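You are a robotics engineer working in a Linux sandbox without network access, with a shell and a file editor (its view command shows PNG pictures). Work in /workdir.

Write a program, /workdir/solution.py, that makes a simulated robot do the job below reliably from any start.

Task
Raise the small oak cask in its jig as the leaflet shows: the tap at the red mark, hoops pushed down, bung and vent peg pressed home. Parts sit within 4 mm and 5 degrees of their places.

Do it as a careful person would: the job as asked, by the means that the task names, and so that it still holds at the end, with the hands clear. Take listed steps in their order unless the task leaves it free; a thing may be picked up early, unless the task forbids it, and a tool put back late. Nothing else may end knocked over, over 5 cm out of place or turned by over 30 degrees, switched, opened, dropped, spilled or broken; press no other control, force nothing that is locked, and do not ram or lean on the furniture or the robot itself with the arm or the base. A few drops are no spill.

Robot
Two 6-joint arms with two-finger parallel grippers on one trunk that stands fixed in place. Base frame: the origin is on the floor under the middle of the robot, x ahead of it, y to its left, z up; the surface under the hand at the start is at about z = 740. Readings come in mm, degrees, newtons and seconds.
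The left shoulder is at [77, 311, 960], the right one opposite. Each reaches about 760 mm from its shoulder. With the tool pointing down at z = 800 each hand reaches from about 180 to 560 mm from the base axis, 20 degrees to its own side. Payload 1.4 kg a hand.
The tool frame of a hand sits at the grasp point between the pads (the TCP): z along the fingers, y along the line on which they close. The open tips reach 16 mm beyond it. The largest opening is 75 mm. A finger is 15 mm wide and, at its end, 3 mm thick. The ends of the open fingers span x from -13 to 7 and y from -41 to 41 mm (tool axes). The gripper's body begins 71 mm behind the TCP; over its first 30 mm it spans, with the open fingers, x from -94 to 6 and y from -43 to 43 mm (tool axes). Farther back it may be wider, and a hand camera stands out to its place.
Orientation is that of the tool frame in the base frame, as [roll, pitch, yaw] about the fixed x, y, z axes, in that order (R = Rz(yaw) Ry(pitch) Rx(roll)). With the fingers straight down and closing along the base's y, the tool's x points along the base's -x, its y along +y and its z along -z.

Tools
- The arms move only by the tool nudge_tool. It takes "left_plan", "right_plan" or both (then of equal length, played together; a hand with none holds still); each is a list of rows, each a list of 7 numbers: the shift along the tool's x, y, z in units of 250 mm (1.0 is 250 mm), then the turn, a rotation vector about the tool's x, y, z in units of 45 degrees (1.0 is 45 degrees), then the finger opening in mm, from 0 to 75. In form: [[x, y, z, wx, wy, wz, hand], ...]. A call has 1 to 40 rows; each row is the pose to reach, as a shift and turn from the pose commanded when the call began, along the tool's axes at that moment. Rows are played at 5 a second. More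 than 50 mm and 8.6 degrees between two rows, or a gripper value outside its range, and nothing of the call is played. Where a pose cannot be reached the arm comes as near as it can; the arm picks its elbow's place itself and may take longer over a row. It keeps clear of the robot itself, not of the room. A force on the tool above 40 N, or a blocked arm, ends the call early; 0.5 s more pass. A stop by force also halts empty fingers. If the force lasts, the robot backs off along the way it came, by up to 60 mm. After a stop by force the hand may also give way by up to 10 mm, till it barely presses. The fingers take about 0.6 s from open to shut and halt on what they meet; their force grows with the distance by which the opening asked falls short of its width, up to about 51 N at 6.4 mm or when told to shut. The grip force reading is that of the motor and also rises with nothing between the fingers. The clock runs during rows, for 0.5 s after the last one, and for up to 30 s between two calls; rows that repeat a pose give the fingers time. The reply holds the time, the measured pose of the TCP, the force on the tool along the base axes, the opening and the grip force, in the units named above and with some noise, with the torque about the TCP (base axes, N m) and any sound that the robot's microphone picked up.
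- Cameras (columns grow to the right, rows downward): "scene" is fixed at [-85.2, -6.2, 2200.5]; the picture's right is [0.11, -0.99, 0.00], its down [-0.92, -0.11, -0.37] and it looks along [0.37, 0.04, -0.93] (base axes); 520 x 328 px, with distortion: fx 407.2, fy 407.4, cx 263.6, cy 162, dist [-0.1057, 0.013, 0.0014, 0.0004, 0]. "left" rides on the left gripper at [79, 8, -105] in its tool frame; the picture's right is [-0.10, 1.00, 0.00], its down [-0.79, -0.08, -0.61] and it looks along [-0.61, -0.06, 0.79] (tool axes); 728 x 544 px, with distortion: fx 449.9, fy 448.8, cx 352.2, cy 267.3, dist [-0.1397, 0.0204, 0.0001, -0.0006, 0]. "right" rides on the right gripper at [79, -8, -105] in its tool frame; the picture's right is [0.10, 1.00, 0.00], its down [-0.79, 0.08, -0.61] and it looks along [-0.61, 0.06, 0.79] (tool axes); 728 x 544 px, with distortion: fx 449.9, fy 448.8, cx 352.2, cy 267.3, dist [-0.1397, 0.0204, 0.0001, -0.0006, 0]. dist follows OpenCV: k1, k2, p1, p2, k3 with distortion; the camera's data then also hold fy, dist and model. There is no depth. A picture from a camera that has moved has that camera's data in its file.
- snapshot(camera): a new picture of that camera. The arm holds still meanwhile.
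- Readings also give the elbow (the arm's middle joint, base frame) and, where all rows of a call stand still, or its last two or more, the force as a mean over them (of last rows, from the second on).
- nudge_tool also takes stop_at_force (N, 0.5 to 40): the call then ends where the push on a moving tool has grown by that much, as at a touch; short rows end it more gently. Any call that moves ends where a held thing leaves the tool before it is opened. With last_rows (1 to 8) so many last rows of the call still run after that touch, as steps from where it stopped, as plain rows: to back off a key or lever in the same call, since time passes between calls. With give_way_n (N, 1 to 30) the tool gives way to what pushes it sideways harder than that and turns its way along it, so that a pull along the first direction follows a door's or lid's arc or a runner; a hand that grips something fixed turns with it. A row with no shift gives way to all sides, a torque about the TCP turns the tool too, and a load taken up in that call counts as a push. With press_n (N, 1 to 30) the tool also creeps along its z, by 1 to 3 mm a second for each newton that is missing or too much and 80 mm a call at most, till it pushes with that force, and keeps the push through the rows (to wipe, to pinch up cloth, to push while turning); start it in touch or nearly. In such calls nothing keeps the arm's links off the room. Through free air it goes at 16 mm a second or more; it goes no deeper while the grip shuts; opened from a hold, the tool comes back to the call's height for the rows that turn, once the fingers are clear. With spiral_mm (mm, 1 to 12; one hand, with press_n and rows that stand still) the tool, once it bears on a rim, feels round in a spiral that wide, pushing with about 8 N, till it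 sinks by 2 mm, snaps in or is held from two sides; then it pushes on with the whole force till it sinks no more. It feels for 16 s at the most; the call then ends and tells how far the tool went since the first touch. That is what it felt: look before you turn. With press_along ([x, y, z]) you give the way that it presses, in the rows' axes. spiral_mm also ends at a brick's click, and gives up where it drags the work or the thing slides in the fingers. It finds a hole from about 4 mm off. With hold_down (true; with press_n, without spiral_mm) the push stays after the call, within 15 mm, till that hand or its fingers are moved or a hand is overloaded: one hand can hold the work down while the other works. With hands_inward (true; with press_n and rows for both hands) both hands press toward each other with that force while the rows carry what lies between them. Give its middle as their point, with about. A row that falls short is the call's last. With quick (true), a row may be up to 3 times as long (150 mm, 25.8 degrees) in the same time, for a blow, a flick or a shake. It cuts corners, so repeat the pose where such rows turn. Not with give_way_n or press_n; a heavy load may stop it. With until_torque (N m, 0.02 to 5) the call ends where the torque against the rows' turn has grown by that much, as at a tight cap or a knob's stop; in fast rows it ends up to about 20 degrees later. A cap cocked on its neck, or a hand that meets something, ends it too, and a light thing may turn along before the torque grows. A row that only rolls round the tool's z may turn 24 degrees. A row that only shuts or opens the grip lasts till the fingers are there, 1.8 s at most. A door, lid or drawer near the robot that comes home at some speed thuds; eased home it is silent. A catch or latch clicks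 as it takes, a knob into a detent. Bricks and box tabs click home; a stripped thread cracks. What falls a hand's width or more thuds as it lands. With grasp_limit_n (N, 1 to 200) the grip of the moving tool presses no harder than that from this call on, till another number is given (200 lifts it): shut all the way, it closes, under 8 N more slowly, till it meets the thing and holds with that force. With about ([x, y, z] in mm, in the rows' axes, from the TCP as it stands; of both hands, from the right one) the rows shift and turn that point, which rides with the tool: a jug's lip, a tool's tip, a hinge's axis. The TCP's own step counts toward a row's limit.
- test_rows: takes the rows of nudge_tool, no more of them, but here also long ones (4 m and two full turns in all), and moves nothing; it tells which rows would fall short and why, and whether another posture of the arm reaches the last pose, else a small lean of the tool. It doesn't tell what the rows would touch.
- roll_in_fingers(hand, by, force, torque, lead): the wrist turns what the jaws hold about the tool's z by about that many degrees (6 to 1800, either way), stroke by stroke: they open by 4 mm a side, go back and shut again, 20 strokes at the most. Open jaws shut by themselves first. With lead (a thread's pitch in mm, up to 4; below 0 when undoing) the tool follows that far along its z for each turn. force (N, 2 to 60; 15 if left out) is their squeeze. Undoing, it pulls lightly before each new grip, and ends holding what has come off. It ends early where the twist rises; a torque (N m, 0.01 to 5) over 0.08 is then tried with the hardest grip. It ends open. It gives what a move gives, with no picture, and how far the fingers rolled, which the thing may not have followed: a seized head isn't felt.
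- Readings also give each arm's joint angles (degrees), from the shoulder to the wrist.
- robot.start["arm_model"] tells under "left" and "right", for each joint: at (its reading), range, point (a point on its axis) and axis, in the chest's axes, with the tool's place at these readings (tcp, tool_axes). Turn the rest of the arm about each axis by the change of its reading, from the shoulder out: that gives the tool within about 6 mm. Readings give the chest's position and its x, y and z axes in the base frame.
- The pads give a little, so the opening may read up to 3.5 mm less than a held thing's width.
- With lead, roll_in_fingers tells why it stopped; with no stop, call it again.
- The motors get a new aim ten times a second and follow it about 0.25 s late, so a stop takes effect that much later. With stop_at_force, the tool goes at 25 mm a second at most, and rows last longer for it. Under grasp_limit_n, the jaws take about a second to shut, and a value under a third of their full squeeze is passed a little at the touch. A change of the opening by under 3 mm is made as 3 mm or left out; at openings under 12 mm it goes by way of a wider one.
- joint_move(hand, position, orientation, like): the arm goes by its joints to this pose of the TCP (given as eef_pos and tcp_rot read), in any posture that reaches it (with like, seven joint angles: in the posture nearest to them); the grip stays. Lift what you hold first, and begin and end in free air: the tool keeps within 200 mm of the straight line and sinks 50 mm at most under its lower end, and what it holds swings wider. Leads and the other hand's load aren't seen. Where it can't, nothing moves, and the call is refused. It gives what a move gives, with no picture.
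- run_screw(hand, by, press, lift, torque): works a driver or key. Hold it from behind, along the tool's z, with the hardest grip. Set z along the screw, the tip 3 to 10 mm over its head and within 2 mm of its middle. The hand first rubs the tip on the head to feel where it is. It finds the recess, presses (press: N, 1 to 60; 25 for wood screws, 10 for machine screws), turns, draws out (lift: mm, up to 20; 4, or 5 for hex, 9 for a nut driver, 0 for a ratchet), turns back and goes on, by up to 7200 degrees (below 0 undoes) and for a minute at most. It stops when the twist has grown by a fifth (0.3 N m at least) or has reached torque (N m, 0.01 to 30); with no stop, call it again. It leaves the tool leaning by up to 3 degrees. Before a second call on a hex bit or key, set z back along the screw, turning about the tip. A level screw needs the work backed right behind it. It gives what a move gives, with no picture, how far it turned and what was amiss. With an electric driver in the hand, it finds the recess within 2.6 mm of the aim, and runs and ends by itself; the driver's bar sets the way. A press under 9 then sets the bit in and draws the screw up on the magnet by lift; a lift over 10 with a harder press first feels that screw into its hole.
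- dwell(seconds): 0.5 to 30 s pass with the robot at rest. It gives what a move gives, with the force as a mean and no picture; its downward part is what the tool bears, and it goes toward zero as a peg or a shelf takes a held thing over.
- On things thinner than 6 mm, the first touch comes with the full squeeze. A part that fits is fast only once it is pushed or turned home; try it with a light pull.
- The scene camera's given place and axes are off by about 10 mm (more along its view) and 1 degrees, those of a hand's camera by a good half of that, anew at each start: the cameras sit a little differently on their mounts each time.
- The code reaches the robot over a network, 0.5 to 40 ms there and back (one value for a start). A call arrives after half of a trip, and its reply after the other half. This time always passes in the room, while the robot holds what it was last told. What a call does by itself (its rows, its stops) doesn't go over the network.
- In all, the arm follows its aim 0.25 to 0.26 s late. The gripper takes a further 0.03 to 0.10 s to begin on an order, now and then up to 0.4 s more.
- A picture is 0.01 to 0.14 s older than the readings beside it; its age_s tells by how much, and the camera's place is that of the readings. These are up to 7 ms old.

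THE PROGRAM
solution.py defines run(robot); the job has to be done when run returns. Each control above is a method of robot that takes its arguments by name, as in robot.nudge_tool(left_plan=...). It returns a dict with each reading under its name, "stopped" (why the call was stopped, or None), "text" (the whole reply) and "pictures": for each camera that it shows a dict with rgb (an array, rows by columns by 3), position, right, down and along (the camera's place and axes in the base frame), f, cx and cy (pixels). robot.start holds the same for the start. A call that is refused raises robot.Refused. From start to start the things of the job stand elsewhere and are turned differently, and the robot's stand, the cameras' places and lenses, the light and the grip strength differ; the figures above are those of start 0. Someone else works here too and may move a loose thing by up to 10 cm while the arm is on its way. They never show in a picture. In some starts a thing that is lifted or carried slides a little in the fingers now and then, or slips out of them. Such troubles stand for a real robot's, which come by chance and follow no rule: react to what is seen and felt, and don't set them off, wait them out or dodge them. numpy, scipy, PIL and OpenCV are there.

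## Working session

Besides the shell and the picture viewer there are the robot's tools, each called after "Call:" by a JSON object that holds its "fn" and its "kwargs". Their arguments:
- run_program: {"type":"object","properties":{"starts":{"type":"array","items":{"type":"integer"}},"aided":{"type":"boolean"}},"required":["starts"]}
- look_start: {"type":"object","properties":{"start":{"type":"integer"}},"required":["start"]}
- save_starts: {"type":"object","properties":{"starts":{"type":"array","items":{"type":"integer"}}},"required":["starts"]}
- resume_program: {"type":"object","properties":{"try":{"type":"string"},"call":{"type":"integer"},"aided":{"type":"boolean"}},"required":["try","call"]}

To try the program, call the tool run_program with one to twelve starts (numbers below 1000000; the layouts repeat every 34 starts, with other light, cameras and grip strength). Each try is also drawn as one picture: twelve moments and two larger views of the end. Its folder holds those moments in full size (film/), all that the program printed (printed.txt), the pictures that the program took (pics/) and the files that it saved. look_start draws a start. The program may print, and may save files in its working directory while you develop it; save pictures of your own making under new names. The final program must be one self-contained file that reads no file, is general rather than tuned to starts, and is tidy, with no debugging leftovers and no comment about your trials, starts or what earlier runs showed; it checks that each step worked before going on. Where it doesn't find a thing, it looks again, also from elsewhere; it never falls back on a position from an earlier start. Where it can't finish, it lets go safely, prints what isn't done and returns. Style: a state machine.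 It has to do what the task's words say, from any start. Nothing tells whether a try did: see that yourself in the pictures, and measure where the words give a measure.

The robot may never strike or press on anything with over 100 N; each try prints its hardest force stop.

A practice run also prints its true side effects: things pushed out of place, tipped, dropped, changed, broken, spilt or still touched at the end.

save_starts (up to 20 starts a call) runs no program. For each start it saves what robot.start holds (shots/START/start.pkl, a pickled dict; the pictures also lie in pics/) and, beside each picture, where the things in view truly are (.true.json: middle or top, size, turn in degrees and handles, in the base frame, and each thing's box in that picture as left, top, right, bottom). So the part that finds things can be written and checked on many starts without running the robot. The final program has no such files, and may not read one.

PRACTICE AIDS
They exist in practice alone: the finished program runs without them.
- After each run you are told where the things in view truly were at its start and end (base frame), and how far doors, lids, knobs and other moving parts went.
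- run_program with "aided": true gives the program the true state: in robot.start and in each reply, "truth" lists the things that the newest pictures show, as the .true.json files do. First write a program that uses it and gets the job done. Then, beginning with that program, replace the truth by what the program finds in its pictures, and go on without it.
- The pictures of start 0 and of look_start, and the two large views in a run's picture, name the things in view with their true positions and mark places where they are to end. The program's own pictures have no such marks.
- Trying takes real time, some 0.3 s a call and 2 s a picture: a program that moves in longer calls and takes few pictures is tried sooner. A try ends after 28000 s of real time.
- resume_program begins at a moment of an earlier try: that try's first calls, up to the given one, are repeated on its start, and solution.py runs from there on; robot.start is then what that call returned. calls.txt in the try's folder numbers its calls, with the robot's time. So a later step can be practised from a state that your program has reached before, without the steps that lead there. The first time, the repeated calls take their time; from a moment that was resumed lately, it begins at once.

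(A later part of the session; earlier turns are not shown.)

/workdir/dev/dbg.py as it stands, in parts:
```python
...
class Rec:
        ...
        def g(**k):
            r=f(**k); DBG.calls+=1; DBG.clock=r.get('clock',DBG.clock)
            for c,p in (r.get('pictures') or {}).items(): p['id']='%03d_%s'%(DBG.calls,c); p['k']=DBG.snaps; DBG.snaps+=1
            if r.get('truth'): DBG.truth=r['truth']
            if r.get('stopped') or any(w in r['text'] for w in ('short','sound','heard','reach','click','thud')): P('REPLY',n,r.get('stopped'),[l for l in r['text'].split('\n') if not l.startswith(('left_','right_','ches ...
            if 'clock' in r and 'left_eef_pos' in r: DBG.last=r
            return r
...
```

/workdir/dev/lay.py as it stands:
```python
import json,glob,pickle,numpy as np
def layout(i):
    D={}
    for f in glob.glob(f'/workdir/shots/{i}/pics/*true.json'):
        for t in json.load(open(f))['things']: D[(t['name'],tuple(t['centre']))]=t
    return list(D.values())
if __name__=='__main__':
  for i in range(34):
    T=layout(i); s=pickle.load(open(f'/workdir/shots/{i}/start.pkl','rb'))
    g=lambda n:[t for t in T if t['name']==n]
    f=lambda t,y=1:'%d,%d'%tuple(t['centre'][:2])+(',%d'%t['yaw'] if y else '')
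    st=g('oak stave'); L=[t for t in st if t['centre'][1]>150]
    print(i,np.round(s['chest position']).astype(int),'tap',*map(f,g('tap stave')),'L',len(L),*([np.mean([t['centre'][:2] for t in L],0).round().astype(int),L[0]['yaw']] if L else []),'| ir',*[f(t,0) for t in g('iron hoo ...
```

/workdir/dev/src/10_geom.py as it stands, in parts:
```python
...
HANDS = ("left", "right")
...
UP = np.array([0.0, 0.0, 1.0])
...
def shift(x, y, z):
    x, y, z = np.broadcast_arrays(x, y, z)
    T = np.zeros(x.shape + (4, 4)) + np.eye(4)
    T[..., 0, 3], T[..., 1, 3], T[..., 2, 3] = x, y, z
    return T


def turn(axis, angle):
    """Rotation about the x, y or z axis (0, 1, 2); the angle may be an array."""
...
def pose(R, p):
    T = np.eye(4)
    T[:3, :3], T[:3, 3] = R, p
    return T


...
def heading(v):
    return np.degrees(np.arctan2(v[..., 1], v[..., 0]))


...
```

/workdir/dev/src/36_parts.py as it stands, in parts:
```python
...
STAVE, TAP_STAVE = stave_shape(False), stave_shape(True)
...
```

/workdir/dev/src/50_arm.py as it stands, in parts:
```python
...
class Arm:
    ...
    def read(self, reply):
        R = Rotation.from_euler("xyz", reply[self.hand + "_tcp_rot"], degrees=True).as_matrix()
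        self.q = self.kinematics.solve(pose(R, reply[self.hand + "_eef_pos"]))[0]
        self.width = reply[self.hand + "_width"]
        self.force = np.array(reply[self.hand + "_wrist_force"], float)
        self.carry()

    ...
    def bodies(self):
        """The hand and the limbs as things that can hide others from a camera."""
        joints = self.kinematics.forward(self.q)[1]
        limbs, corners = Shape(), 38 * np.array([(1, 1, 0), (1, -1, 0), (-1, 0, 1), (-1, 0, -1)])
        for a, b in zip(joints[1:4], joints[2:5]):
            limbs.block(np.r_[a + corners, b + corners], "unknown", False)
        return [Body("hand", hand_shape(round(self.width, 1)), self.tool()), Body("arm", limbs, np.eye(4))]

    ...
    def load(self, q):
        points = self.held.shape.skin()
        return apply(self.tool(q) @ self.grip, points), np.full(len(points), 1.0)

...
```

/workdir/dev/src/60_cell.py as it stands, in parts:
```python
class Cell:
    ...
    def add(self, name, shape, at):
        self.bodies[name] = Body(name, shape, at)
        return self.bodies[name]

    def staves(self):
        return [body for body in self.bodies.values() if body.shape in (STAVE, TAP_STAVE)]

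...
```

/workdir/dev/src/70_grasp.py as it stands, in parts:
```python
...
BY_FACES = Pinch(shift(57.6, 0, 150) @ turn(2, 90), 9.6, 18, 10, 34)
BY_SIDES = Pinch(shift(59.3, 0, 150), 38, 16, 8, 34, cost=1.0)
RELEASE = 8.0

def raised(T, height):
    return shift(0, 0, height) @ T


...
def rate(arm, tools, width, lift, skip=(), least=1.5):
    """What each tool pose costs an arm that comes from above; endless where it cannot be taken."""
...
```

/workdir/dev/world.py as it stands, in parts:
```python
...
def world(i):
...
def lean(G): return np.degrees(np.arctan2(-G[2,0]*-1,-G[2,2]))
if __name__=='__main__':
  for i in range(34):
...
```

View /workdir/runs/012_start1/film.png

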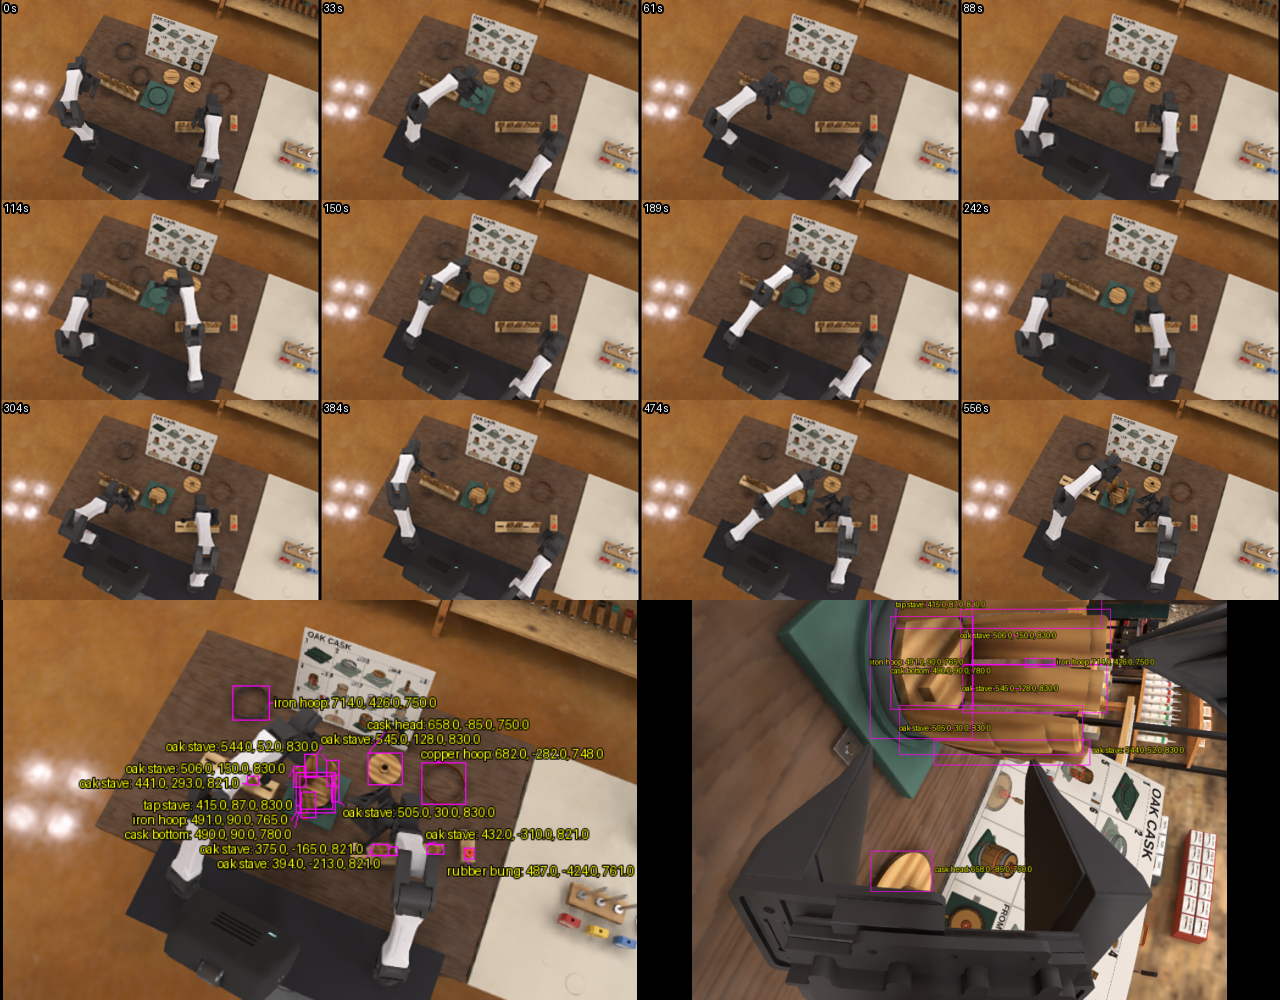

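```bash
cd /workdir/dev; python - <<'E'
s=open('src/70_grasp.py').read()
s=s.replace('''def raised(T, height):
    return shift(0, 0, height) @ T
''','''def raised(T, lift):
    """A pose moved up by a height, or along a vector."""
    return shift(*(lift if np.ndim(lift) else lift * UP)) @ T
''')
open('src/70_grasp.py','w').write(s)
E
cat > t2.py <<'E'
from world import *
ORDER=[0,5,4,6,3,7,2,8,1,9]
def hover(filled,slot):
    before,after=(slot-1)%10 in filled,(slot+1)%10 in filled
    return np.array([(4,10,24)[before+after],10*(before-after),32.])
for i in range(34):
    cell=world(i); J=cell.bodies['jig'].pose; B=cell.bodies; t=time.time()
    B['iron 1'].pose=J@shift(0,0,15); B['bottom'].pose=J@shift(0,0,29)@turn(2,90)
    S=cell.staves(); pin=BY_FACES
    pk={h:np.array([rate(a,s.pose@pin.poses,pin.opening,pin.lift)+pin.costs for s in S]) for h,a in cell.arms.items()}
    pl={h:np.zeros((10,len(pin.poses))) for h in HANDS}; filled=[]
    for slot in ORDER:
        T=J@shift(0,0,15)@turn(2,180+36*slot)
        for h,a in cell.arms.items(): pl[h][slot]=rate(a,T@pin.holds,pin.width+RELEASE,T[:3,:3]@hover(filled,slot),[],0.3)
        cell.add('p%d'%slot,STAVE if slot else TAP_STAVE,T); filled.append(slot)
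    C={h:(pk[h][:,None]+pl[h][None]).min(2) for h in HANDS}
    M=np.minimum(np.minimum(C['left'],C['right']),99); M[1:,0]=199; M[0,1:]=199
    from scipy.optimize import linear_sum_assignment as lsa
    a,b=lsa(M.T)
    print(i,int(J[0,3]),' '.join('%d:%s%d(%.0f)'%(sl,'LR'[int(C['right'][s,sl]<C['left'][s,sl])],s,M[s,sl]) if M[s,sl]<99 else '%d:-----'%sl for sl,s in zip(a,b)),'| L',''.join(str(k) for k in range(10) if np.isfinite(pl['left'][k]).any()),'R',''.join(str(k) for k in range(10) if np.isfinite(pl['right'][k]).any()),'| pickL',''.join(str(k) for k in range(10) if np.isfinite(pk['left'][k]).any()),'R',''.join(str(k) for k in range(10) if np.isfinite(pk['right'][k]).any()),round(time.time()-t,1))
E
python t2.py
```

```text
0 506 0:R0(3) 1:L9(2) 2:R4(2) 3:R3(3) 4:----- 5:----- 6:L5(2) 7:L6(1) 8:L7(1) 9:L8(1) | L 012356789 R 02345 | pickL 056789 R 01234 0.2
1 483 0:R0(2) 1:L9(1) 2:R3(2) 3:R2(2) 4:R4(2) 5:----- 6:L5(2) 7:L6(1) 8:L7(1) 9:L8(2) | L 012356789 R 02345 | pickL 56789 R 0123489 0.2
2 533 0:L0(2) 1:L9(1) 2:L1(2) 3:R4(3) 4:----- 5:----- 6:L5(2) 7:L6(2) 8:L7(2) 9:L8(2) | L 01236789 R 02349 | pickL 0156789 R 0123489 0.2
3 485 0:R0(2) 1:L9(2) 2:R2(2) 3:R3(2) 4:R4(2) 5:----- 6:L5(2) 7:L6(1) 8:L7(1) 9:L8(1) | L 012356789 R 02345 | pickL 56789 R 01234 0.2
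4 527 0:L0(2) 1:L8(2) 2:L9(2) 3:L1(3) 4:----- 5:----- 6:----- 7:L5(1) 8:L6(1) 9:L7(1) | L 01236789 R 03 | pickL 0156789 R 01234 0.2
5 479 0:R0(2) 1:L1(3) 2:R4(2) 3:----- 4:----- 5:L9(2) 6:L5(2) 7:L6(1) 8:L7(1) 9:L8(1) | L 012356789 R 02345 | pickL 0156789 R 01234 0.2
6 540 0:R0(3) 1:L8(1) 2:L9(2) 3:L1(4) 4:----- 5:----- 6:L5(2) 7:L6(2) 8:L7(2) 9:R3(3) | L 01236789 R 02349 | pickL 0156789 R 0123489 0.2
7 459 0:L0(2) 1:L1(3) 2:R4(3) 3:----- 4:----- 5:L6(1) 6:L5(1) 7:L7(1) 8:L8(1) 9:L9(1) | L 012356789 R 02345 | pickL 0156789 R 0123489 0.2
8 593 0:----- 1:L8(2) 2:L9(2) 3:R1(3) 4:----- 5:----- 6:----- 7:L5(2) 8:L6(2) 9:L7(4) | L 01236789 R 023489 | pickL 56789 R 012349 0.1
9 507 0:R0(2) 1:L9(1) 2:L1(8) 3:R4(3) 4:----- 5:----- 6:L5(2) 7:L6(1) 8:L7(1) 9:L8(2) | L 012356789 R 02345 | pickL 0156789 R 0123489 0.2
10 473 0:R0(4) 1:L8(1) 2:L9(1) 3:R4(2) 4:R2(3) 5:----- 6:----- 7:L5(1) 8:L6(1) 9:L7(1) | L 012356789 R 0345 | pickL 56789 R 012349 0.2
11 483 0:R0(2) 1:L1(3) 2:R2(2) 3:R3(2) 4:R4(2) 5:L8(3) 6:L5(2) 7:L6(1) 8:L7(1) 9:L9(1) | L 012356789 R 0234589 | pickL 0156789 R 01234 0.2
12 485 0:R0(2) 1:L9(2) 2:R2(2) 3:R3(2) 4:R4(2) 5:----- 6:L5(1) 7:L6(1) 8:L7(1) 9:L8(1) | L 012356789 R 02345 | pickL 056789 R 01234 0.2
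13 480 0:L0(5) 1:L9(1) 2:R3(2) 3:R2(2) 4:R4(2) 5:----- 6:L5(2) 7:L6(1) 8:L7(1) 9:L8(1) | L 012356789 R 02345 | pickL 056789 R 01234 0.2
14 522 0:R0(2) 1:L8(2) 2:L9(2) 3:R3(2) 4:R4(3) 5:----- 6:L5(2) 7:L6(2) 8:L7(2) 9:R1(2) | L 012356789 R 0234589 | pickL 056789 R 01234 0.2
15 543 0:L0(2) 1:L8(2) 2:L9(2) 3:R4(2) 4:----- 5:----- 6:L5(2) 7:L6(2) 8:L7(2) 9:R1(2) | L 01236789 R 023489 | pickL 01256789 R 0123489 0.2
16 488 0:L0(2) 1:L9(1) 2:L1(2) 3:L2(3) 4:R4(5) 5:----- 6:L5(2) 7:L6(2) 8:L7(2) 9:L8(2) | L 012356789 R 0345 | pickL 01256789 R 01234 0.2
17 536 0:L0(1) 1:L9(4) 2:L2(2) 3:L1(2) 4:----- 5:----- 6:L5(2) 7:L6(1) 8:L8(1) 9:L7(1) | L 01236789 R 04 | pickL 01256789 R 01234 0.2
18 546 0:L0(3) 1:L8(2) 2:L9(2) 3:R4(2) 4:----- 5:----- 6:L5(2) 7:L6(2) 8:L7(2) 9:R1(2) | L 01236789 R 023489 | pickL 0156789 R 01234 0.2
19 483 0:R0(2) 1:L9(2) 2:R2(3) 3:R3(2) 4:R4(3) 5:----- 6:L5(2) 7:L6(1) 8:L7(1) 9:L8(1) | L 012356789 R 02345 | pickL 056789 R 01234 0.2
20 533 0:R0(3) 1:L9(2) 2:R4(2) 3:R3(2) 4:----- 5:----- 6:L5(2) 7:L6(2) 8:L7(1) 9:L8(2) | L 01236789 R 023489 | pickL 056789 R 01234 0.2
21 549 0:L0(2) 1:L8(2) 2:L9(2) 3:L1(2) 4:----- 5:----- 6:L5(2) 7:L7(1) 8:L6(1) 9:R3(4) | L 01236789 R 0349 | pickL 0156789 R 01234 0.2
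22 473 0:R0(2) 1:L1(3) 2:L9(1) 3:----- 4:----- 5:----- 6:L5(2) 7:L6(1) 8:L7(2) 9:L8(2) | L 012356789 R 02345 | pickL 0156789 R 01234 0.2
23 536 0:L0(2) 1:L9(2) 2:L1(2) 3:R4(2) 4:----- 5:----- 6:L5(2) 7:L6(2) 8:L7(2) 9:L8(2) | L 01236789 R 02349 | pickL 01256789 R 0123489 0.2
24 462 0:R0(2) 1:L9(2) 2:R2(3) 3:R3(2) 4:R4(2) 5:L5(2) 6:----- 7:L6(2) 8:L7(2) 9:L8(2) | L 012356789 R 02345 | pickL 056789 R 01234 0.2
25 512 0:L0(2) 1:L9(1) 2:L1(2) 3:R3(2) 4:R4(3) 5:----- 6:L5(2) 7:L6(1) 8:L7(1) 9:L8(2) | L 012356789 R 0234589 | pickL 01256789 R 0123489 0.2
26 477 0:R0(2) 1:L9(1) 2:R2(2) 3:R3(2) 4:R4(2) 5:----- 6:L5(2) 7:L6(1) 8:L7(1) 9:L8(1) | L 012356789 R 02345 | pickL 56789 R 01234 0.2
27 543 0:L0(2) 1:L9(2) 2:L1(3) 3:R4(4) 4:----- 5:----- 6:L5(2) 7:L6(2) 8:L7(1) 9:L8(2) | L 01236789 R 023489 | pickL 0156789 R 01234 0.2
28 503 0:L0(2) 1:L9(1) 2:R4(6) 3:L1(3) 4:----- 5:----- 6:L5(2) 7:L6(1) 8:L7(1) 9:L8(1) | L 012356789 R 02345 | pickL 0156789 R 01234 0.2
29 500 0:R0(2) 1:L9(2) 2:R2(3) 3:R3(2) 4:R4(3) 5:L8(4) 6:L5(2) 7:L6(1) 8:L7(1) 9:R1(3) | L 012356789 R 023459 | pickL 56789 R 0123489 0.2
30 508 0:R0(3) 1:L8(1) 2:L9(1) 3:----- 4:----- 5:----- 6:----- 7:L6(1) 8:L5(1) 9:L7(1) | L 012356789 R 0234 | pickL 56789 R 01234 0.1
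31 503 0:L0(2) 1:L9(1) 2:L1(2) 3:R4(2) 4:----- 5:----- 6:L5(2) 7:L6(2) 8:L7(2) 9:L8(2) | L 012356789 R 02345 | pickL 0156789 R 01234 0.2
32 479 0:R0(2) 1:L9(1) 2:R3(4) 3:R4(2) 4:----- 5:----- 6:L5(2) 7:L7(1) 8:L6(1) 9:L8(2) | L 012356789 R 02345 | pickL 0156789 R 01234 0.2
33 497 0:R0(2) 1:L8(1) 2:R4(3) 3:L9(2) 4:----- 5:----- 6:----- 7:L5(1) 8:L6(1) 9:L7(2) | L 012356789 R 02345 | pickL 0156789 R 01234 0.2
```

```bash
cd /workdir/dev; cat > t3.py <<'E'
from world import *
from scipy.optimize import linear_sum_assignment as lsa
def hover(filled,slot):
    before,after=(slot-1)%10 in filled,(slot+1)%10 in filled
    return np.array([(0,8,22)[before+after],8*(before-after),30.])
WAYS=[(h,p) for h in HANDS for p in (BY_FACES,BY_SIDES)]
def solve(i,ORDER,show=True):
    cell=world(i); J=cell.bodies['jig'].pose; B=cell.bodies; t=time.time()
    B['iron 1'].pose=J@shift(0,0,15); B['bottom'].pose=J@shift(0,0,29)@turn(2,90)
    S=cell.staves(); SL=J@shift(0,0,15)@turn(2,180+36*np.arange(10))
    pk=[np.array([rate(cell.arms[h],s.pose@p.poses,p.opening,p.lift)+p.costs for s in S]) for h,p in WAYS]
    M=np.full((10,10),99.); how={}; filled=[]
    for slot in ORDER:
        free=[k for k in range(10) if k not in filled]
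        pl=[np.array([rate(cell.arms[h],SL[k]@p.holds,p.width+RELEASE,SL[k][:3,:3]@hover(filled,k),[],0.3) for k in free]) for h,p in WAYS]
        tk=[np.array([rate(cell.arms[h],SL[k]@p.poses,p.width+12,p.lift,[],0.3)+p.costs for k in free]) for h,p in WAYS]
        first=np.array([(a[:,None]+b[None]).min(2) for a,b in zip(pk,pl)]); hop=np.array([(a[:,None]+b[None]).min(2) for a,b in zip(tk,pl)])+4
        j=free.index(slot); f=first.min(0); g=hop.min(0)
        nm=lambda w:'LR'[w//2]+'fs'[w%2]
        for s in range(10):
            opts=[(f[s,j],nm(first[:,s,j].argmin()))]
            for m in range(len(free)):
                if m==j: continue
                opts.append((f[s,m]+g[m,j],nm(first[:,s,m].argmin())+'>%d'%free[m]+nm(hop[:,m,j].argmin())))
                for n in range(len(free)):
                    if n!=j and n!=m: opts.append((f[s,m]+g[m,n]+g[n,j],nm(first[:,s,m].argmin())+'>%d'%free[m]+nm(hop[:,m,n].argmin())+'>%d'%free[n]+nm(hop[:,n,j].argmin())))
            c,how[s,slot]=min(opts); M[s,slot]=min(c,99)
        cell.add('p%d'%slot,STAVE if slot else TAP_STAVE,SL[slot]); filled.append(slot)
    M[1:,0]=199; M[0,1:]=199
    a,b=lsa(M.T); A=dict(zip(a,b))
    print(i,int(J[0,3]),' '.join('%d:%d%s(%.0f)'%(sl,A[sl],how[A[sl],sl],M[A[sl],sl]) if M[A[sl],sl]<99 else '%d:-----'%sl for sl in ORDER),round(time.time()-t,1))
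if __name__=='__main__':
  for i in range(34): solve(i,[0,5,4,6,7,8,9,1,3,2])
E
python t3.py
```

```text
0 506 0:0Rf(3) 5:8Lf(4) 4:2Rs>2Rf(11) 6:5Lf(2) 7:1Rf>9Lf(8) 8:7Lf(1) 9:6Lf(1) 1:9Lf(2) 3:3Rf(3) 2:4Rf(3) 1.5
1 483 0:0Rf(2) 5:6Lf(2) 4:4Rf(2) 6:5Lf(2) 7:7Lf(1) 8:8Lf(1) 9:9Lf(2) 1:3Rf>3Lf(7) 3:2Rf(2) 2:1Rf(2) 1.6
2 533 0:0Lf(2) 5:1Lf>3Ls(10) 4:3Rs>2Rf(11) 6:5Lf(2) 7:6Lf(2) 8:7Lf(2) 9:2Rf(4) 1:8Lf(1) 3:4Rf(3) 2:9Lf(2) 1.4
3 485 0:0Rf(2) 5:9Lf(2) 4:4Rf(2) 6:5Lf(1) 7:6Lf(1) 8:7Lf(1) 9:8Lf(1) 1:2Rf>2Lf(7) 3:3Rf(2) 2:1Rf(2) 1.6
4 527 0:0Lf(2) 5:4Rf>9Lf>6Ls(16) 4:----- 6:3Rf>9Lf(9) 7:5Lf(1) 8:7Lf(1) 9:6Lf(1) 1:8Lf(1) 3:1Lf(3) 2:9Lf(2) 1.4
5 479 0:0Rf(2) 5:9Lf(2) 4:3Rs>2Rf(11) 6:5Lf(1) 7:6Lf(1) 8:7Lf(1) 9:8Lf(1) 1:2Rs>2Lf(9) 3:1Lf(6) 2:4Rf(2) 1.7
6 540 0:0Lf(4) 5:7Lf>3Ls(10) 4:2Rs>2Rf(11) 6:5Lf(2) 7:6Lf(2) 8:4Rf(7) 9:3Rf(2) 1:8Lf(1) 3:1Lf(4) 2:9Lf(2) 1.4
7 459 0:0Lf(2) 5:6Lf(1) 4:2Rs>3Rf(12) 6:5Lf(1) 7:7Lf(1) 8:8Lf(1) 9:3Rs>2Lf(9) 1:1Lf(3) 3:9Lf(2) 2:4Rf(3) 1.8
8 593 0:0Rs(5) 5:----- 4:3Rs>2Rf(13) 6:8Lf(4) 7:5Lf(2) 8:6Lf(2) 9:7Lf(4) 1:4Rs>2Lf(11) 3:1Rf(3) 2:9Lf(3) 1.1
9 507 0:0Rf(2) 5:8Lf(4) 4:3Rs>2Rf(11) 6:5Lf(2) 7:1Rf>9Lf(8) 8:2Rf>9Lf(9) 9:6Lf(2) 1:7Lf(2) 3:4Rf(3) 2:9Lf(2) 1.5
10 473 0:0Rf(3) 5:4Rf>3Ls(8) 4:2Rf(3) 6:5Lf(2) 7:6Lf(1) 8:7Lf(1) 9:8Lf(1) 1:3Rf>3Lf(8) 3:1Rf(3) 2:9Lf(1) 1.8
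11 483 0:0Rf(2) 5:9Lf(2) 4:4Rf(2) 6:5Lf(2) 7:6Lf(1) 8:7Lf(1) 9:8Lf(1) 1:1Lf(3) 3:3Rf(2) 2:2Rf(2) 1.6
12 485 0:0Rf(2) 5:9Lf(2) 4:4Rf(2) 6:5Lf(1) 7:6Lf(1) 8:7Lf(1) 9:8Lf(1) 1:2Rf>2Lf(8) 3:3Rf(2) 2:1Rf(3) 1.6
13 480 0:0Rf(3) 5:----- 4:4Rf(2) 6:5Lf(2) 7:6Lf(1) 8:7Lf(1) 9:8Lf(1) 1:9Lf(1) 3:3Rf(2) 2:2Rf(2) 1.7
14 522 0:0Rf(2) 5:3Rf>3Ls(10) 4:4Rf(3) 6:5Lf(2) 7:6Lf(2) 8:7Lf(2) 9:1Rf(2) 1:8Lf(1) 3:2Rf(2) 2:9Lf(2) 1.4
15 543 0:0Lf(2) 5:3Rf>3Ls(12) 4:9Lf>2Rf(8) 6:5Lf(2) 7:6Lf(2) 8:7Lf(2) 9:2Rf(2) 1:8Lf(2) 3:4Rf(2) 2:1Lf(3) 1.3
16 488 0:0Lf(2) 5:3Rs>2Ls(11) 4:4Rf(5) 6:5Lf(2) 7:6Lf(2) 8:7Lf(2) 9:8Lf(2) 1:9Lf(1) 3:2Lf(3) 2:1Lf(2) 1.6
17 536 0:0Lf(1) 5:6Lf>6Ls(8) 4:----- 6:5Lf(2) 7:7Lf(1) 8:8Lf(1) 9:9Lf(1) 1:3Rs>2Lf(10) 3:1Lf(2) 2:2Lf(2) 1.3
18 546 0:0Lf(3) 5:3Rf>3Ls(12) 4:2Rs>2Rf(11) 6:5Lf(2) 7:6Lf(2) 8:7Lf(2) 9:1Rf(2) 1:8Lf(2) 3:4Rf(2) 2:9Lf(2) 1.3
19 483 0:0Rf(2) 5:9Lf(2) 4:4Rf(3) 6:5Lf(2) 7:6Lf(1) 8:7Lf(1) 9:8Lf(1) 1:1Rs>2Lf(9) 3:2Rf(3) 2:3Rf(2) 1.7
20 533 0:0Rf(3) 5:8Lf(5) 4:2Rs>2Rf(11) 6:5Lf(2) 7:6Lf(2) 8:7Lf(1) 9:1Rf(2) 1:9Lf(2) 3:3Rf(2) 2:4Rf(2) 1.5
21 549 0:0Lf(2) 5:5Lf>6Ls(9) 4:3Rs>2Lf>3Rf(19) 6:6Lf(2) 7:7Lf(1) 8:8Lf(1) 9:4Rf(4) 1:2Rs>2Lf(11) 3:1Lf(2) 2:9Lf(2) 1.3
22 473 0:0Rf(2) 5:2Rs>2Ls(11) 4:3Rs>2Rf(12) 6:5Lf(2) 7:6Lf(1) 8:7Lf(2) 9:4Rs>2Lf(9) 1:1Lf(3) 3:9Lf(2) 2:8Lf(2) 1.8
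23 536 0:0Lf(2) 5:4Rf>3Ls(11) 4:2Lf>2Rf(10) 6:5Lf(2) 7:7Lf(2) 8:6Lf(1) 9:8Lf(2) 1:9Lf(1) 3:3Rf(3) 2:1Lf(2) 1.4
24 462 0:0Rf(3) 5:5Lf(1) 4:4Rf(2) 6:6Lf(2) 7:7Lf(2) 8:8Lf(2) 9:9Lf(2) 1:1Rs>2Lf(9) 3:3Rf(2) 2:2Rf(3) 1.9
25 512 0:0Lf(2) 5:2Lf>3Ls(9) 4:4Rf(3) 6:5Lf(2) 7:6Lf(1) 8:7Lf(1) 9:8Lf(2) 1:9Lf(1) 3:3Rf(2) 2:1Lf(2) 1.5
26 477 0:0Rf(2) 5:8Lf(2) 4:4Rf(2) 6:5Lf(1) 7:6Lf(1) 8:7Lf(1) 9:9Lf(1) 1:2Rf>3Lf(7) 3:1Rf(2) 2:3Rf(2) 1.8
27 543 0:0Lf(2) 5:5Lf>6Ls(9) 4:2Rs>2Rf(13) 6:6Lf(2) 7:7Lf(2) 8:8Lf(1) 9:3Rf(4) 1:9Lf(2) 3:4Rf(4) 2:1Lf(3) 1.4
28 503 0:0Lf(2) 5:8Lf(4) 4:2Rs>2Rf(12) 6:5Lf(2) 7:6Lf(1) 8:7Lf(1) 9:3Rs>2Lf(10) 1:4Rs>2Lf(9) 3:1Lf(3) 2:9Lf(2) 1.6
29 500 0:0Rf(2) 5:8Lf(3) 4:4Rf(3) 6:5Lf(2) 7:6Lf(1) 8:7Lf(1) 9:1Rf(3) 1:9Lf(1) 3:2Rf(2) 2:3Rf(2) 1.6
30 508 0:0Rf(4) 5:4Rf>9Lf(13) 4:1Rs>2Lf>3Rf(16) 6:3Rf>9Lf(10) 7:6Lf(1) 8:5Lf(1) 9:7Lf(1) 1:2Rs>2Lf(9) 3:9Lf(2) 2:8Lf(1) 1.5
31 503 0:0Lf(2) 5:2Rf>9Lf(12) 4:3Rs>2Rf(11) 6:5Lf(2) 7:6Lf(2) 8:7Lf(2) 9:8Lf(2) 1:9Lf(1) 3:4Rf(3) 2:1Lf(2) 1.6
32 479 0:0Rf(2) 5:6Lf(2) 4:----- 6:5Lf(2) 7:7Lf(1) 8:8Lf(2) 9:9Lf(2) 1:2Rs>2Lf(9) 3:4Rf(2) 2:3Rf(4) 1.7
33 497 0:0Rf(2) 5:2Rs>2Ls(12) 4:1Rs>2Lf>3Rf(16) 6:5Lf(2) 7:6Lf(2) 8:7Lf(2) 9:4Rs>2Lf(10) 1:3Rs>2Lf(9) 3:9Lf(2) 2:8Lf(1) 1.6
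```

```bash
cd /workdir/dev; cat > t4.py <<'E'
from t3 import *
L=np.arange(-20,71,5)
def txt(c):
    c=np.isfinite(c).reshape(2,-1); return '|'.join(('%d..%d'%(L[r][0],L[r][-1]) if r.any() else '').ljust(7) for r in c)
for i in map(int,sys.argv[1:]):
    cell=world(i); J=cell.bodies['jig'].pose; B=cell.bodies; print('==',i,J[:2,3],[ (B[n].pose[:2,3],heading(B[n].pose[:,0])) for n in ('rack 1','rack 2')],[a.kinematics.base for a in cell.arms.values()])
    B['iron 1'].pose=J@shift(0,0,15); B['bottom'].pose=J@shift(0,0,29)@turn(2,90)
    S=cell.staves(); SL=J@shift(0,0,15)@turn(2,180+36*np.arange(10))
    print(' '*8,'   '.join((h+' '+'fs'[p is BY_SIDES]).ljust(15) for h,p in WAYS))
    for k,s in enumerate(S): print('stave',k,' ','   '.join(txt(rate(cell.arms[h],s.pose@p.poses,p.opening,p.lift)) for h,p in WAYS),'  alone','   '.join(txt(rate(cell.arms[h],s.pose@p.poses,p.opening,p.lift,[x for x in S if x is not s])) for h,p in WAYS))
    cell.add('p0',TAP_STAVE,SL[0])
    for k in range(1,10): print('slot ',k,' ','   '.join(txt(rate(cell.arms[h],SL[k]@p.holds,p.width+8,30,[],0.3)) for h,p in WAYS))
E
python t4.py 4 32 13 8; python -c "
from world import *
print(world(0).arms['left'].kinematics.limits, world(0).arms['left'].kinematics.links,world(0).arms['left'].kinematics.wrist)"
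```

```text
== 4 [527.31 135.14] [(array([ 454.82, -155.99]), np.float64(-94.0)), (array([413.2 , 405.05]), np.float64(-93.0))] [array([ 60.2, 300. , 959.9]), array([  60.2, -300. ,  959.9])]
         left f            left s            right f           right s        
stave 0   30..70 |                 |                 |10..40           |35..35    alone 30..70 |                 |25..30           |10..70           |10..40 
stave 1   40..70 |                 |          -20..-5|5..40            |35..65    alone 40..70 |                 |          -20..-5|5..70            |5..65  
stave 2          |                 |          -20..10|-5..40           |35..70    alone 50..70 |                 |          -20..10|-5..70           |0..70  
stave 3          |                 |          -20..20|-15..70          |35..70    alone 60..70 |                 |          -20..20|-15..70          |0..70  
stave 4          |                 |          -20..30|-20..60          |35..70    alone 65..70 |                 |          -20..30|-20..60          |0..70  
stave 5   -20..-10|-5..40           |35..70           |                 |          alone -20..-10|-5..70           |0..70            |                 |       
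stave 6   -20..5 |-10..40          |35..70           |                 |          alone -20..5 |-10..70          |-5..70           |                 |       
stave 7   -20..20|-20..40          |35..70           |                 |          alone -20..20|-20..70          |-5..70           |                 |       
stave 8   -20..30|-20..60          |35..70           |                 |          alone -20..30|-20..60          |-5..70           |                 |       
stave 9   -20..40|-20..50          |35..70           |                 |          alone -20..40|-20..50          |-5..70           |                 |       
slot  1   10..55 |                 |                 |                 |       
slot  2   15..70 |                 |          55..55 |                 |40..45 
slot  3   30..70 |          30..70 |          45..50 |                 |       
slot  4          |          30..70 |                 |                 |       
slot  5          |          30..40 |                 |                 |       
slot  6          |25..70    30..70 |                 |          60..70 |       
slot  7          |15..70           |                 |          65..70 |       
slot  8          |10..70    -20..-10|10..70           |                 |       
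slot  9   -10..10|0..55            |                 |45..45           |       
== 32 [479.  83.] [(array([ 357.41, -153.98]), np.float64(-92.0)), (array([440.02, 402.03]), np.float64(-80.0))] [array([ 59.9, 300.2, 960.1]), array([  59.9, -299.8,  960.1])]
         left f            left s            right f           right s        
stave 0   50..70 |                 |                 |20..40           |          alone 50..70 |                 |                 |20..70           |-5..10 
stave 1   70..70 |                 |          -20..-10|0..40            |-10..-10   alone 70..70 |                 |          -20..-10|0..70            |-10..30
stave 2          |                 |          -20..5 |-15..40          |-10..50   alone        |                 |          -20..5 |-15..70          |-10..50
stave 3          |                 |          -20..20|-20..65          |-15..70   alone        |                 |          -20..20|-20..65          |-15..70
stave 4          |                 |          -20..30|-20..55          |-15..65   alone        |                 |          -20..30|-20..55          |-15..65
stave 5   -20..15|-10..40          |35..70           |                 |          alone -20..15|-10..70          |0..70            |                 |       
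stave 6   -20..25|-20..40          |35..70           |                 |          alone -20..25|-20..65          |0..70            |                 |       
stave 7   -20..35|-20..40          |35..70           |                 |          alone -20..35|-20..55          |0..70            |                 |       
stave 8   -20..40|-20..40          |35..70           |                 |          alone -20..50|-20..40          |0..70            |                 |       
stave 9   -20..40|-20..30          |35..70           |                 |          alone -20..65|-20..30          |0..70            |                 |       
slot  1   5..55  |                 |                 |                 |       
slot  2   15..55 |          25..70 |-20..-10   30..30 |                 |20..70 
slot  3   25..40 |          25..70 |          25..35 |                 |70..70 
slot  4          |          25..70 |          35..70 |                 |       
slot  5   -20..-15|35..70    25..40 |          55..70 |                 |       
slot  6          |15..70    20..70 |-20..-15          |          45..50 |       
slot  7          |10..70           |                 |          45..70 |       
slot  8          |5..70            |0..70            |          65..70 |       
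slot  9   -10..25|-20..45          |                 |                 |       
== 13 [480.5  84.5] [(array([ 363.33, -105.52]), np.float64(-68.0)), (array([359.9 , 383.16]), np.float64(-64.0))] [array([ 59.6, 300.1, 960. ]), array([  59.6, -299.9,  960. ])]
         left f            left s            right f           right s        
stave 0   65..70 |                 |-15..-10   -20..-10|35..40           |          alone 65..70 |                 |-15..-10   -20..-10|35..70           |       
stave 1          |                 |          -20..10|20..40           |          alone        |                 |          -20..10|20..70           |-5..5  
stave 2          |                 |          -20..25|5..40            |35..60    alone        |                 |          -20..25|5..60            |-5..60 
stave 3          |                 |          -20..40|-15..50          |35..70    alone        |                 |          -20..45|-15..50          |-5..70 
stave 4          |                 |          -20..40|-20..40          |35..70    alone        |                 |          -20..55|-20..40          |-5..70 
stave 5   -20..35|-20..40          |-10..50          |                 |          alone -20..35|-20..55          |-10..50          |                 |       
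stave 6   -20..45|-20..40          |-10..65          |                 |          alone -20..45|-20..45          |-10..65          |                 |       
stave 7   -20..40|-20..30          |-10..65          |                 |          alone -20..55|-20..30          |-10..65          |                 |       
stave 8   -20..40|-20..20          |-10..70          |                 |          alone -20..70|-20..20          |-10..70          |                 |       
stave 9   -20..40|-20..5           |-10..70          |                 |          alone -20..70|-20..5           |-10..70          |                 |       
slot  1   5..55  |                 |                 |                 |       
slot  2   15..55 |          25..70 |-20..-10   30..30 |                 |25..70 
slot  3   25..40 |          25..70 |          30..35 |                 |70..70 
slot  4          |          25..70 |          35..70 |                 |       
slot  5   -20..-20|35..70    25..40 |          55..70 |                 |       
slot  6          |20..70    20..70 |-20..-15          |          45..50 |       
slot  7          |10..70           |                 |          45..70 |       
slot  8          |5..70            |0..45            |          65..70 |       
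slot  9   -10..25|-20..45          |                 |                 |       
== 8 [593.  77.] [(array([ 456.87, -214.48]), np.float64(-58.00000000000001)), (array([470.8 , 339.67]), np.float64(-94.0))] [array([ 60.1, 299.9, 960. ]), array([  60.1, -300.1,  960. ])]
         left f            left s            right f           right s        
stave 0          |                 |          -20..40|-10..35          |35..70    alone        |                 |          -20..40|-10..35          |-5..70 
stave 1          |                 |          -20..60|-20..25          |35..70    alone        |                 |          -20..60|-20..25          |0..70  
stave 2          |                 |          -10..40|-20..20          |35..70    alone        |                 |          -10..70|-20..20          |0..70  
stave 3          |                 |          -5..40 |-20..5           |35..70    alone 60..60 |                 |          -5..70 |-20..5           |5..70  
stave 4          |                 |          5..40  |-20..-10          |35..70    alone        |                 |          5..70  |-20..-10          |5..70  
stave 5   -20..10|0..40            |35..70           |                 |          alone -20..10|0..70            |5..70            |                 |       
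stave 6   -20..15|-10..40          |35..70           |                 |          alone -20..15|-10..70          |5..70            |                 |       
stave 7   -20..25|-20..40          |35..70           |                 |          alone -20..25|-20..60          |0..70            |                 |       
stave 8   -20..35|-20..45          |35..70           |                 |          alone -20..35|-20..45          |0..70            |                 |       
stave 9   -20..40|-20..30          |35..70           |60..70           |          alone -20..50|-20..30          |0..70            |60..70           |       
slot  1   30..55 |                 |                 |                 |       
slot  2   35..70 |                 |          55..70 |                 |45..70 
slot  3   55..70 |          55..70 |          45..70 |                 |       
slot  4          |          45..70 |          55..70 |                 |       
slot  5          |                 |                 |                 |       
slot  6          |45..70    60..70 |                 |          65..70 |       
slot  7          |35..70           |                 |          70..70 |       
slot  8          |30..70           |35..70           |55..70           |       
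slot  9          |                 |                 |45..55           |       
[[-173.01  147.99]
 [ -87.98  118.02]
 [ -11.79  161.21]
 [ -74.24  101.76]
 [ -88.     88.  ]
 [-118.    118.  ]] [263.95 252.17  73.99] [ -44.02   -0.02 -166.31]
```

Call:
{"fn": "look_start", "kwargs": {"start": 8}}

```text
clock: 0.0
left_eef_pos: [277.1, 441.6, 964.4]
left_tcp_rot: [179.7, -1.1, -179.9]
left_wrist_force: [-0.4, 0.3, 0.0]
left_moment: [0.0, 0.0, 0.04]
left_width: 74.9
left_grasp_force: 0.1
left_joint angles: [-28.1, 6.3, 0.0, 101.7, 72.8, 90.8, -28.0]
left_elbow: [103.1, 323.2, 1222.0]
right_eef_pos: [245.5, -481.5, 966.1]
right_tcp_rot: [-179.9, 0.0, 179.8]
right_wrist_force: [0.1, -0.7, -0.4]
right_moment: [-0.02, -0.01, -0.01]
right_width: 74.9
right_grasp_force: 0.0
right_joint angles: [-38.3, 4.5, 0.0, 103.1, 72.4, 90.1, -38.1]
right_elbow: [92.0, -324.9, 1222.9]
chest position: [0.1, -0.1, 960.0]
chest axes: [[1.0, 0.0, 0.0], [0.0, 1.0, 0.0], [0.0, 0.0, 1.0]]
pictures: runs/013_start8/pics/000_scene.png, runs/013_start8/pics/000_right.png, runs/013_start8/pics/000_left.png
```

```bash
cd /workdir; grep -h ' jig \[' runs/00[789]*/printed.txt | cut -c1-90; ls runs; cd dev; python -c "
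import pickle,numpy as np
J=pickle.load(open('jigs.pkl','rb'))
for i in range(34): print(i,np.round(J[i],0),end='; ')"
```

```text
[33 67s 62s] left jig [490.2  87.7 740.    0.    0.   -0.3] [0.01, -0.79, 0.71, -0.28, 0.4
[64 120s 113s] right jig [490.2  87.7 740.    0.    0.   -0.3] [-0.11, 0.41, 0.14, 1.21, -
[32 67s 61s] left jig [476.1  87.9 740.    0.    0.   -0.2] [0.0, -0.92, 0.67, 2.82, 0.5, 
[63 120s 111s] right jig [476.1  87.9 740.    0.    0.   -0.2] [0.06, -0.29, 1.1, 0.84, -0
[32 62s 58s] left jig [530.9  73.4 740.    0.    0.   -1.1] [-0.0, -0.45, 0.84, 0.84, 4.66
[63 117s 109s] right jig [530.9  73.4 740.    0.    0.   -1.1] [-0.28, -1.25, 0.67, 0.6, 0
[33 67s 64s] left jig [490.6  87.7 740.    0.    0.   -0.4] [0.01, -0.42, 0.41, -0.12, 0.3
[58 113s 110s] right jig [490.6  87.7 740.    0.    0.   -0.4] [0.0, 0.0, 0.0, 0.0, 0.0, 0
[85 165s 173s] hoop in jig [  0.   -1.   31.9  -0.1  -0.3 -40.2]
[90 172s 183s] hoop in jig [ -0.3   0.5  15.   -0.1   0.2 -40.1]
[32 67s 61s] left jig [475.5  87.7 740.    0.    0.   -0.3] [0.0, -0.6, 0.98, 2.87, 0.55, 
[57 115s 105s] right jig [475.5  87.7 740.    0.    0.   -0.3] [0.02, -0.47, 0.93, 0.77, -
[83 165s 166s] hoop in jig [ -1.4  -1.5  30.    0.5   0.  -20.3]
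[88 172s 175s] hoop in jig [ -0.4  -0.5  14.9   0.1  -0.  -20.1]
002_start1
004_start0
005_start0
006_start0
007_start0
007_start4
008_start0
008_start1
008_start2
009_start0
009_start1
010_start0
011_start0
012_start1
013_start8
0 [506.  95.  -0.]; 1 [484.  92.  -0.]; 2 [534.  90.  -1.]; 3 [452.  19.  36.]; 4 [527. 135.  -2.]; 5 [479.  65.  -0.]; 6 [540.  88.  -0.]; 7 [460.  95.  -0.]; 8 [593.  77.  -0.]; 9 [508.  82.  -0.]; 10 [473. 126.  -0.]; 11 [484.  68.  -0.]; 12 [455.  52.  21.]; 13 [480.  84.  -0.]; 14 [523.  59.   2.]; 15 [544.  56.  -0.]; 16 [488. 124.  -0.]; 17 [536. 158.  -0.]; 18 [546.  65.  -1.]; 19 [484.  98.  -0.]; 20 [533.  66.  -0.]; 21 [550. 167.  -0.]; 22 [473.  74.  -0.]; 23 [536.  92.   1.]; 24 [463.  96.  -0.]; 25 [512.  72.  -0.]; 26 [478. 106.  -0.]; 27 [544. 125.  -0.]; 28 [503. 119.  -0.]; 29 [500.  86.  -0.]; 30 [509. 133.  -2.]; 31 [503.  88.  -0.]; 32 [479.  83.  -0.]; 33 [497. 113.  -0.]; 
```

```bash
cd /workdir; ls; ls dev dev/src; wc -l dev/src/*.py dev/*.py
```

```text
dev
pics
runs
shots
solution.py
start0
dev:
ba1.py
ba2.py
ba3.py
ba4.py
bafinger.py
build.py
core.py
dbg.py
dims.py
edge0.py
errm.py
errm2.py
exp1.py
exp2.py
exp3.py
exp4.py
jigs.pkl
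lay.py
lib0.py
off.py
shapes0.py
sheet.py
show.py
src
surv.py
t1.py
t2.py
t3.py
t4.py
tc1.pkl
tc2.pkl
tc3.pkl
vis0.py
world.py

dev/src:
10_geom.py
20_kin.py
30_shape.py
35_parts.py
36_parts.py
40_sight.py
50_arm.py
60_cell.py
65_find.py
70_grasp.py
80_handle.py
   119 dev/src/10_geom.py
   144 dev/src/20_kin.py
   154 dev/src/30_shape.py
    23 dev/src/35_parts.py
    39 dev/src/36_parts.py
   297 dev/src/40_sight.py
   260 dev/src/50_arm.py
   162 dev/src/60_cell.py
   122 dev/src/65_find.py
    83 dev/src/70_grasp.py
    98 dev/src/80_handle.py
    55 dev/ba1.py
    54 dev/ba2.py
    29 dev/ba3.py
    31 dev/ba4.py
    69 dev/bafinger.py
     5 dev/build.py
    21 dev/core.py
    73 dev/dbg.py
    68 dev/dims.py
    84 dev/edge0.py
    37 dev/errm.py
    27 dev/errm2.py
    26 dev/exp1.py
    28 dev/exp2.py
    36 dev/exp3.py
    51 dev/exp4.py
    13 dev/lay.py
   116 dev/lib0.py
    33 dev/off.py
    38 dev/shapes0.py
    11 dev/sheet.py
     9 dev/show.py
    23 dev/surv.py
    20 dev/t1.py
    20 dev/t2.py
    33 dev/t3.py
    12 dev/t4.py
    43 dev/vis0.py
    34 dev/world.py
  2600 total
```

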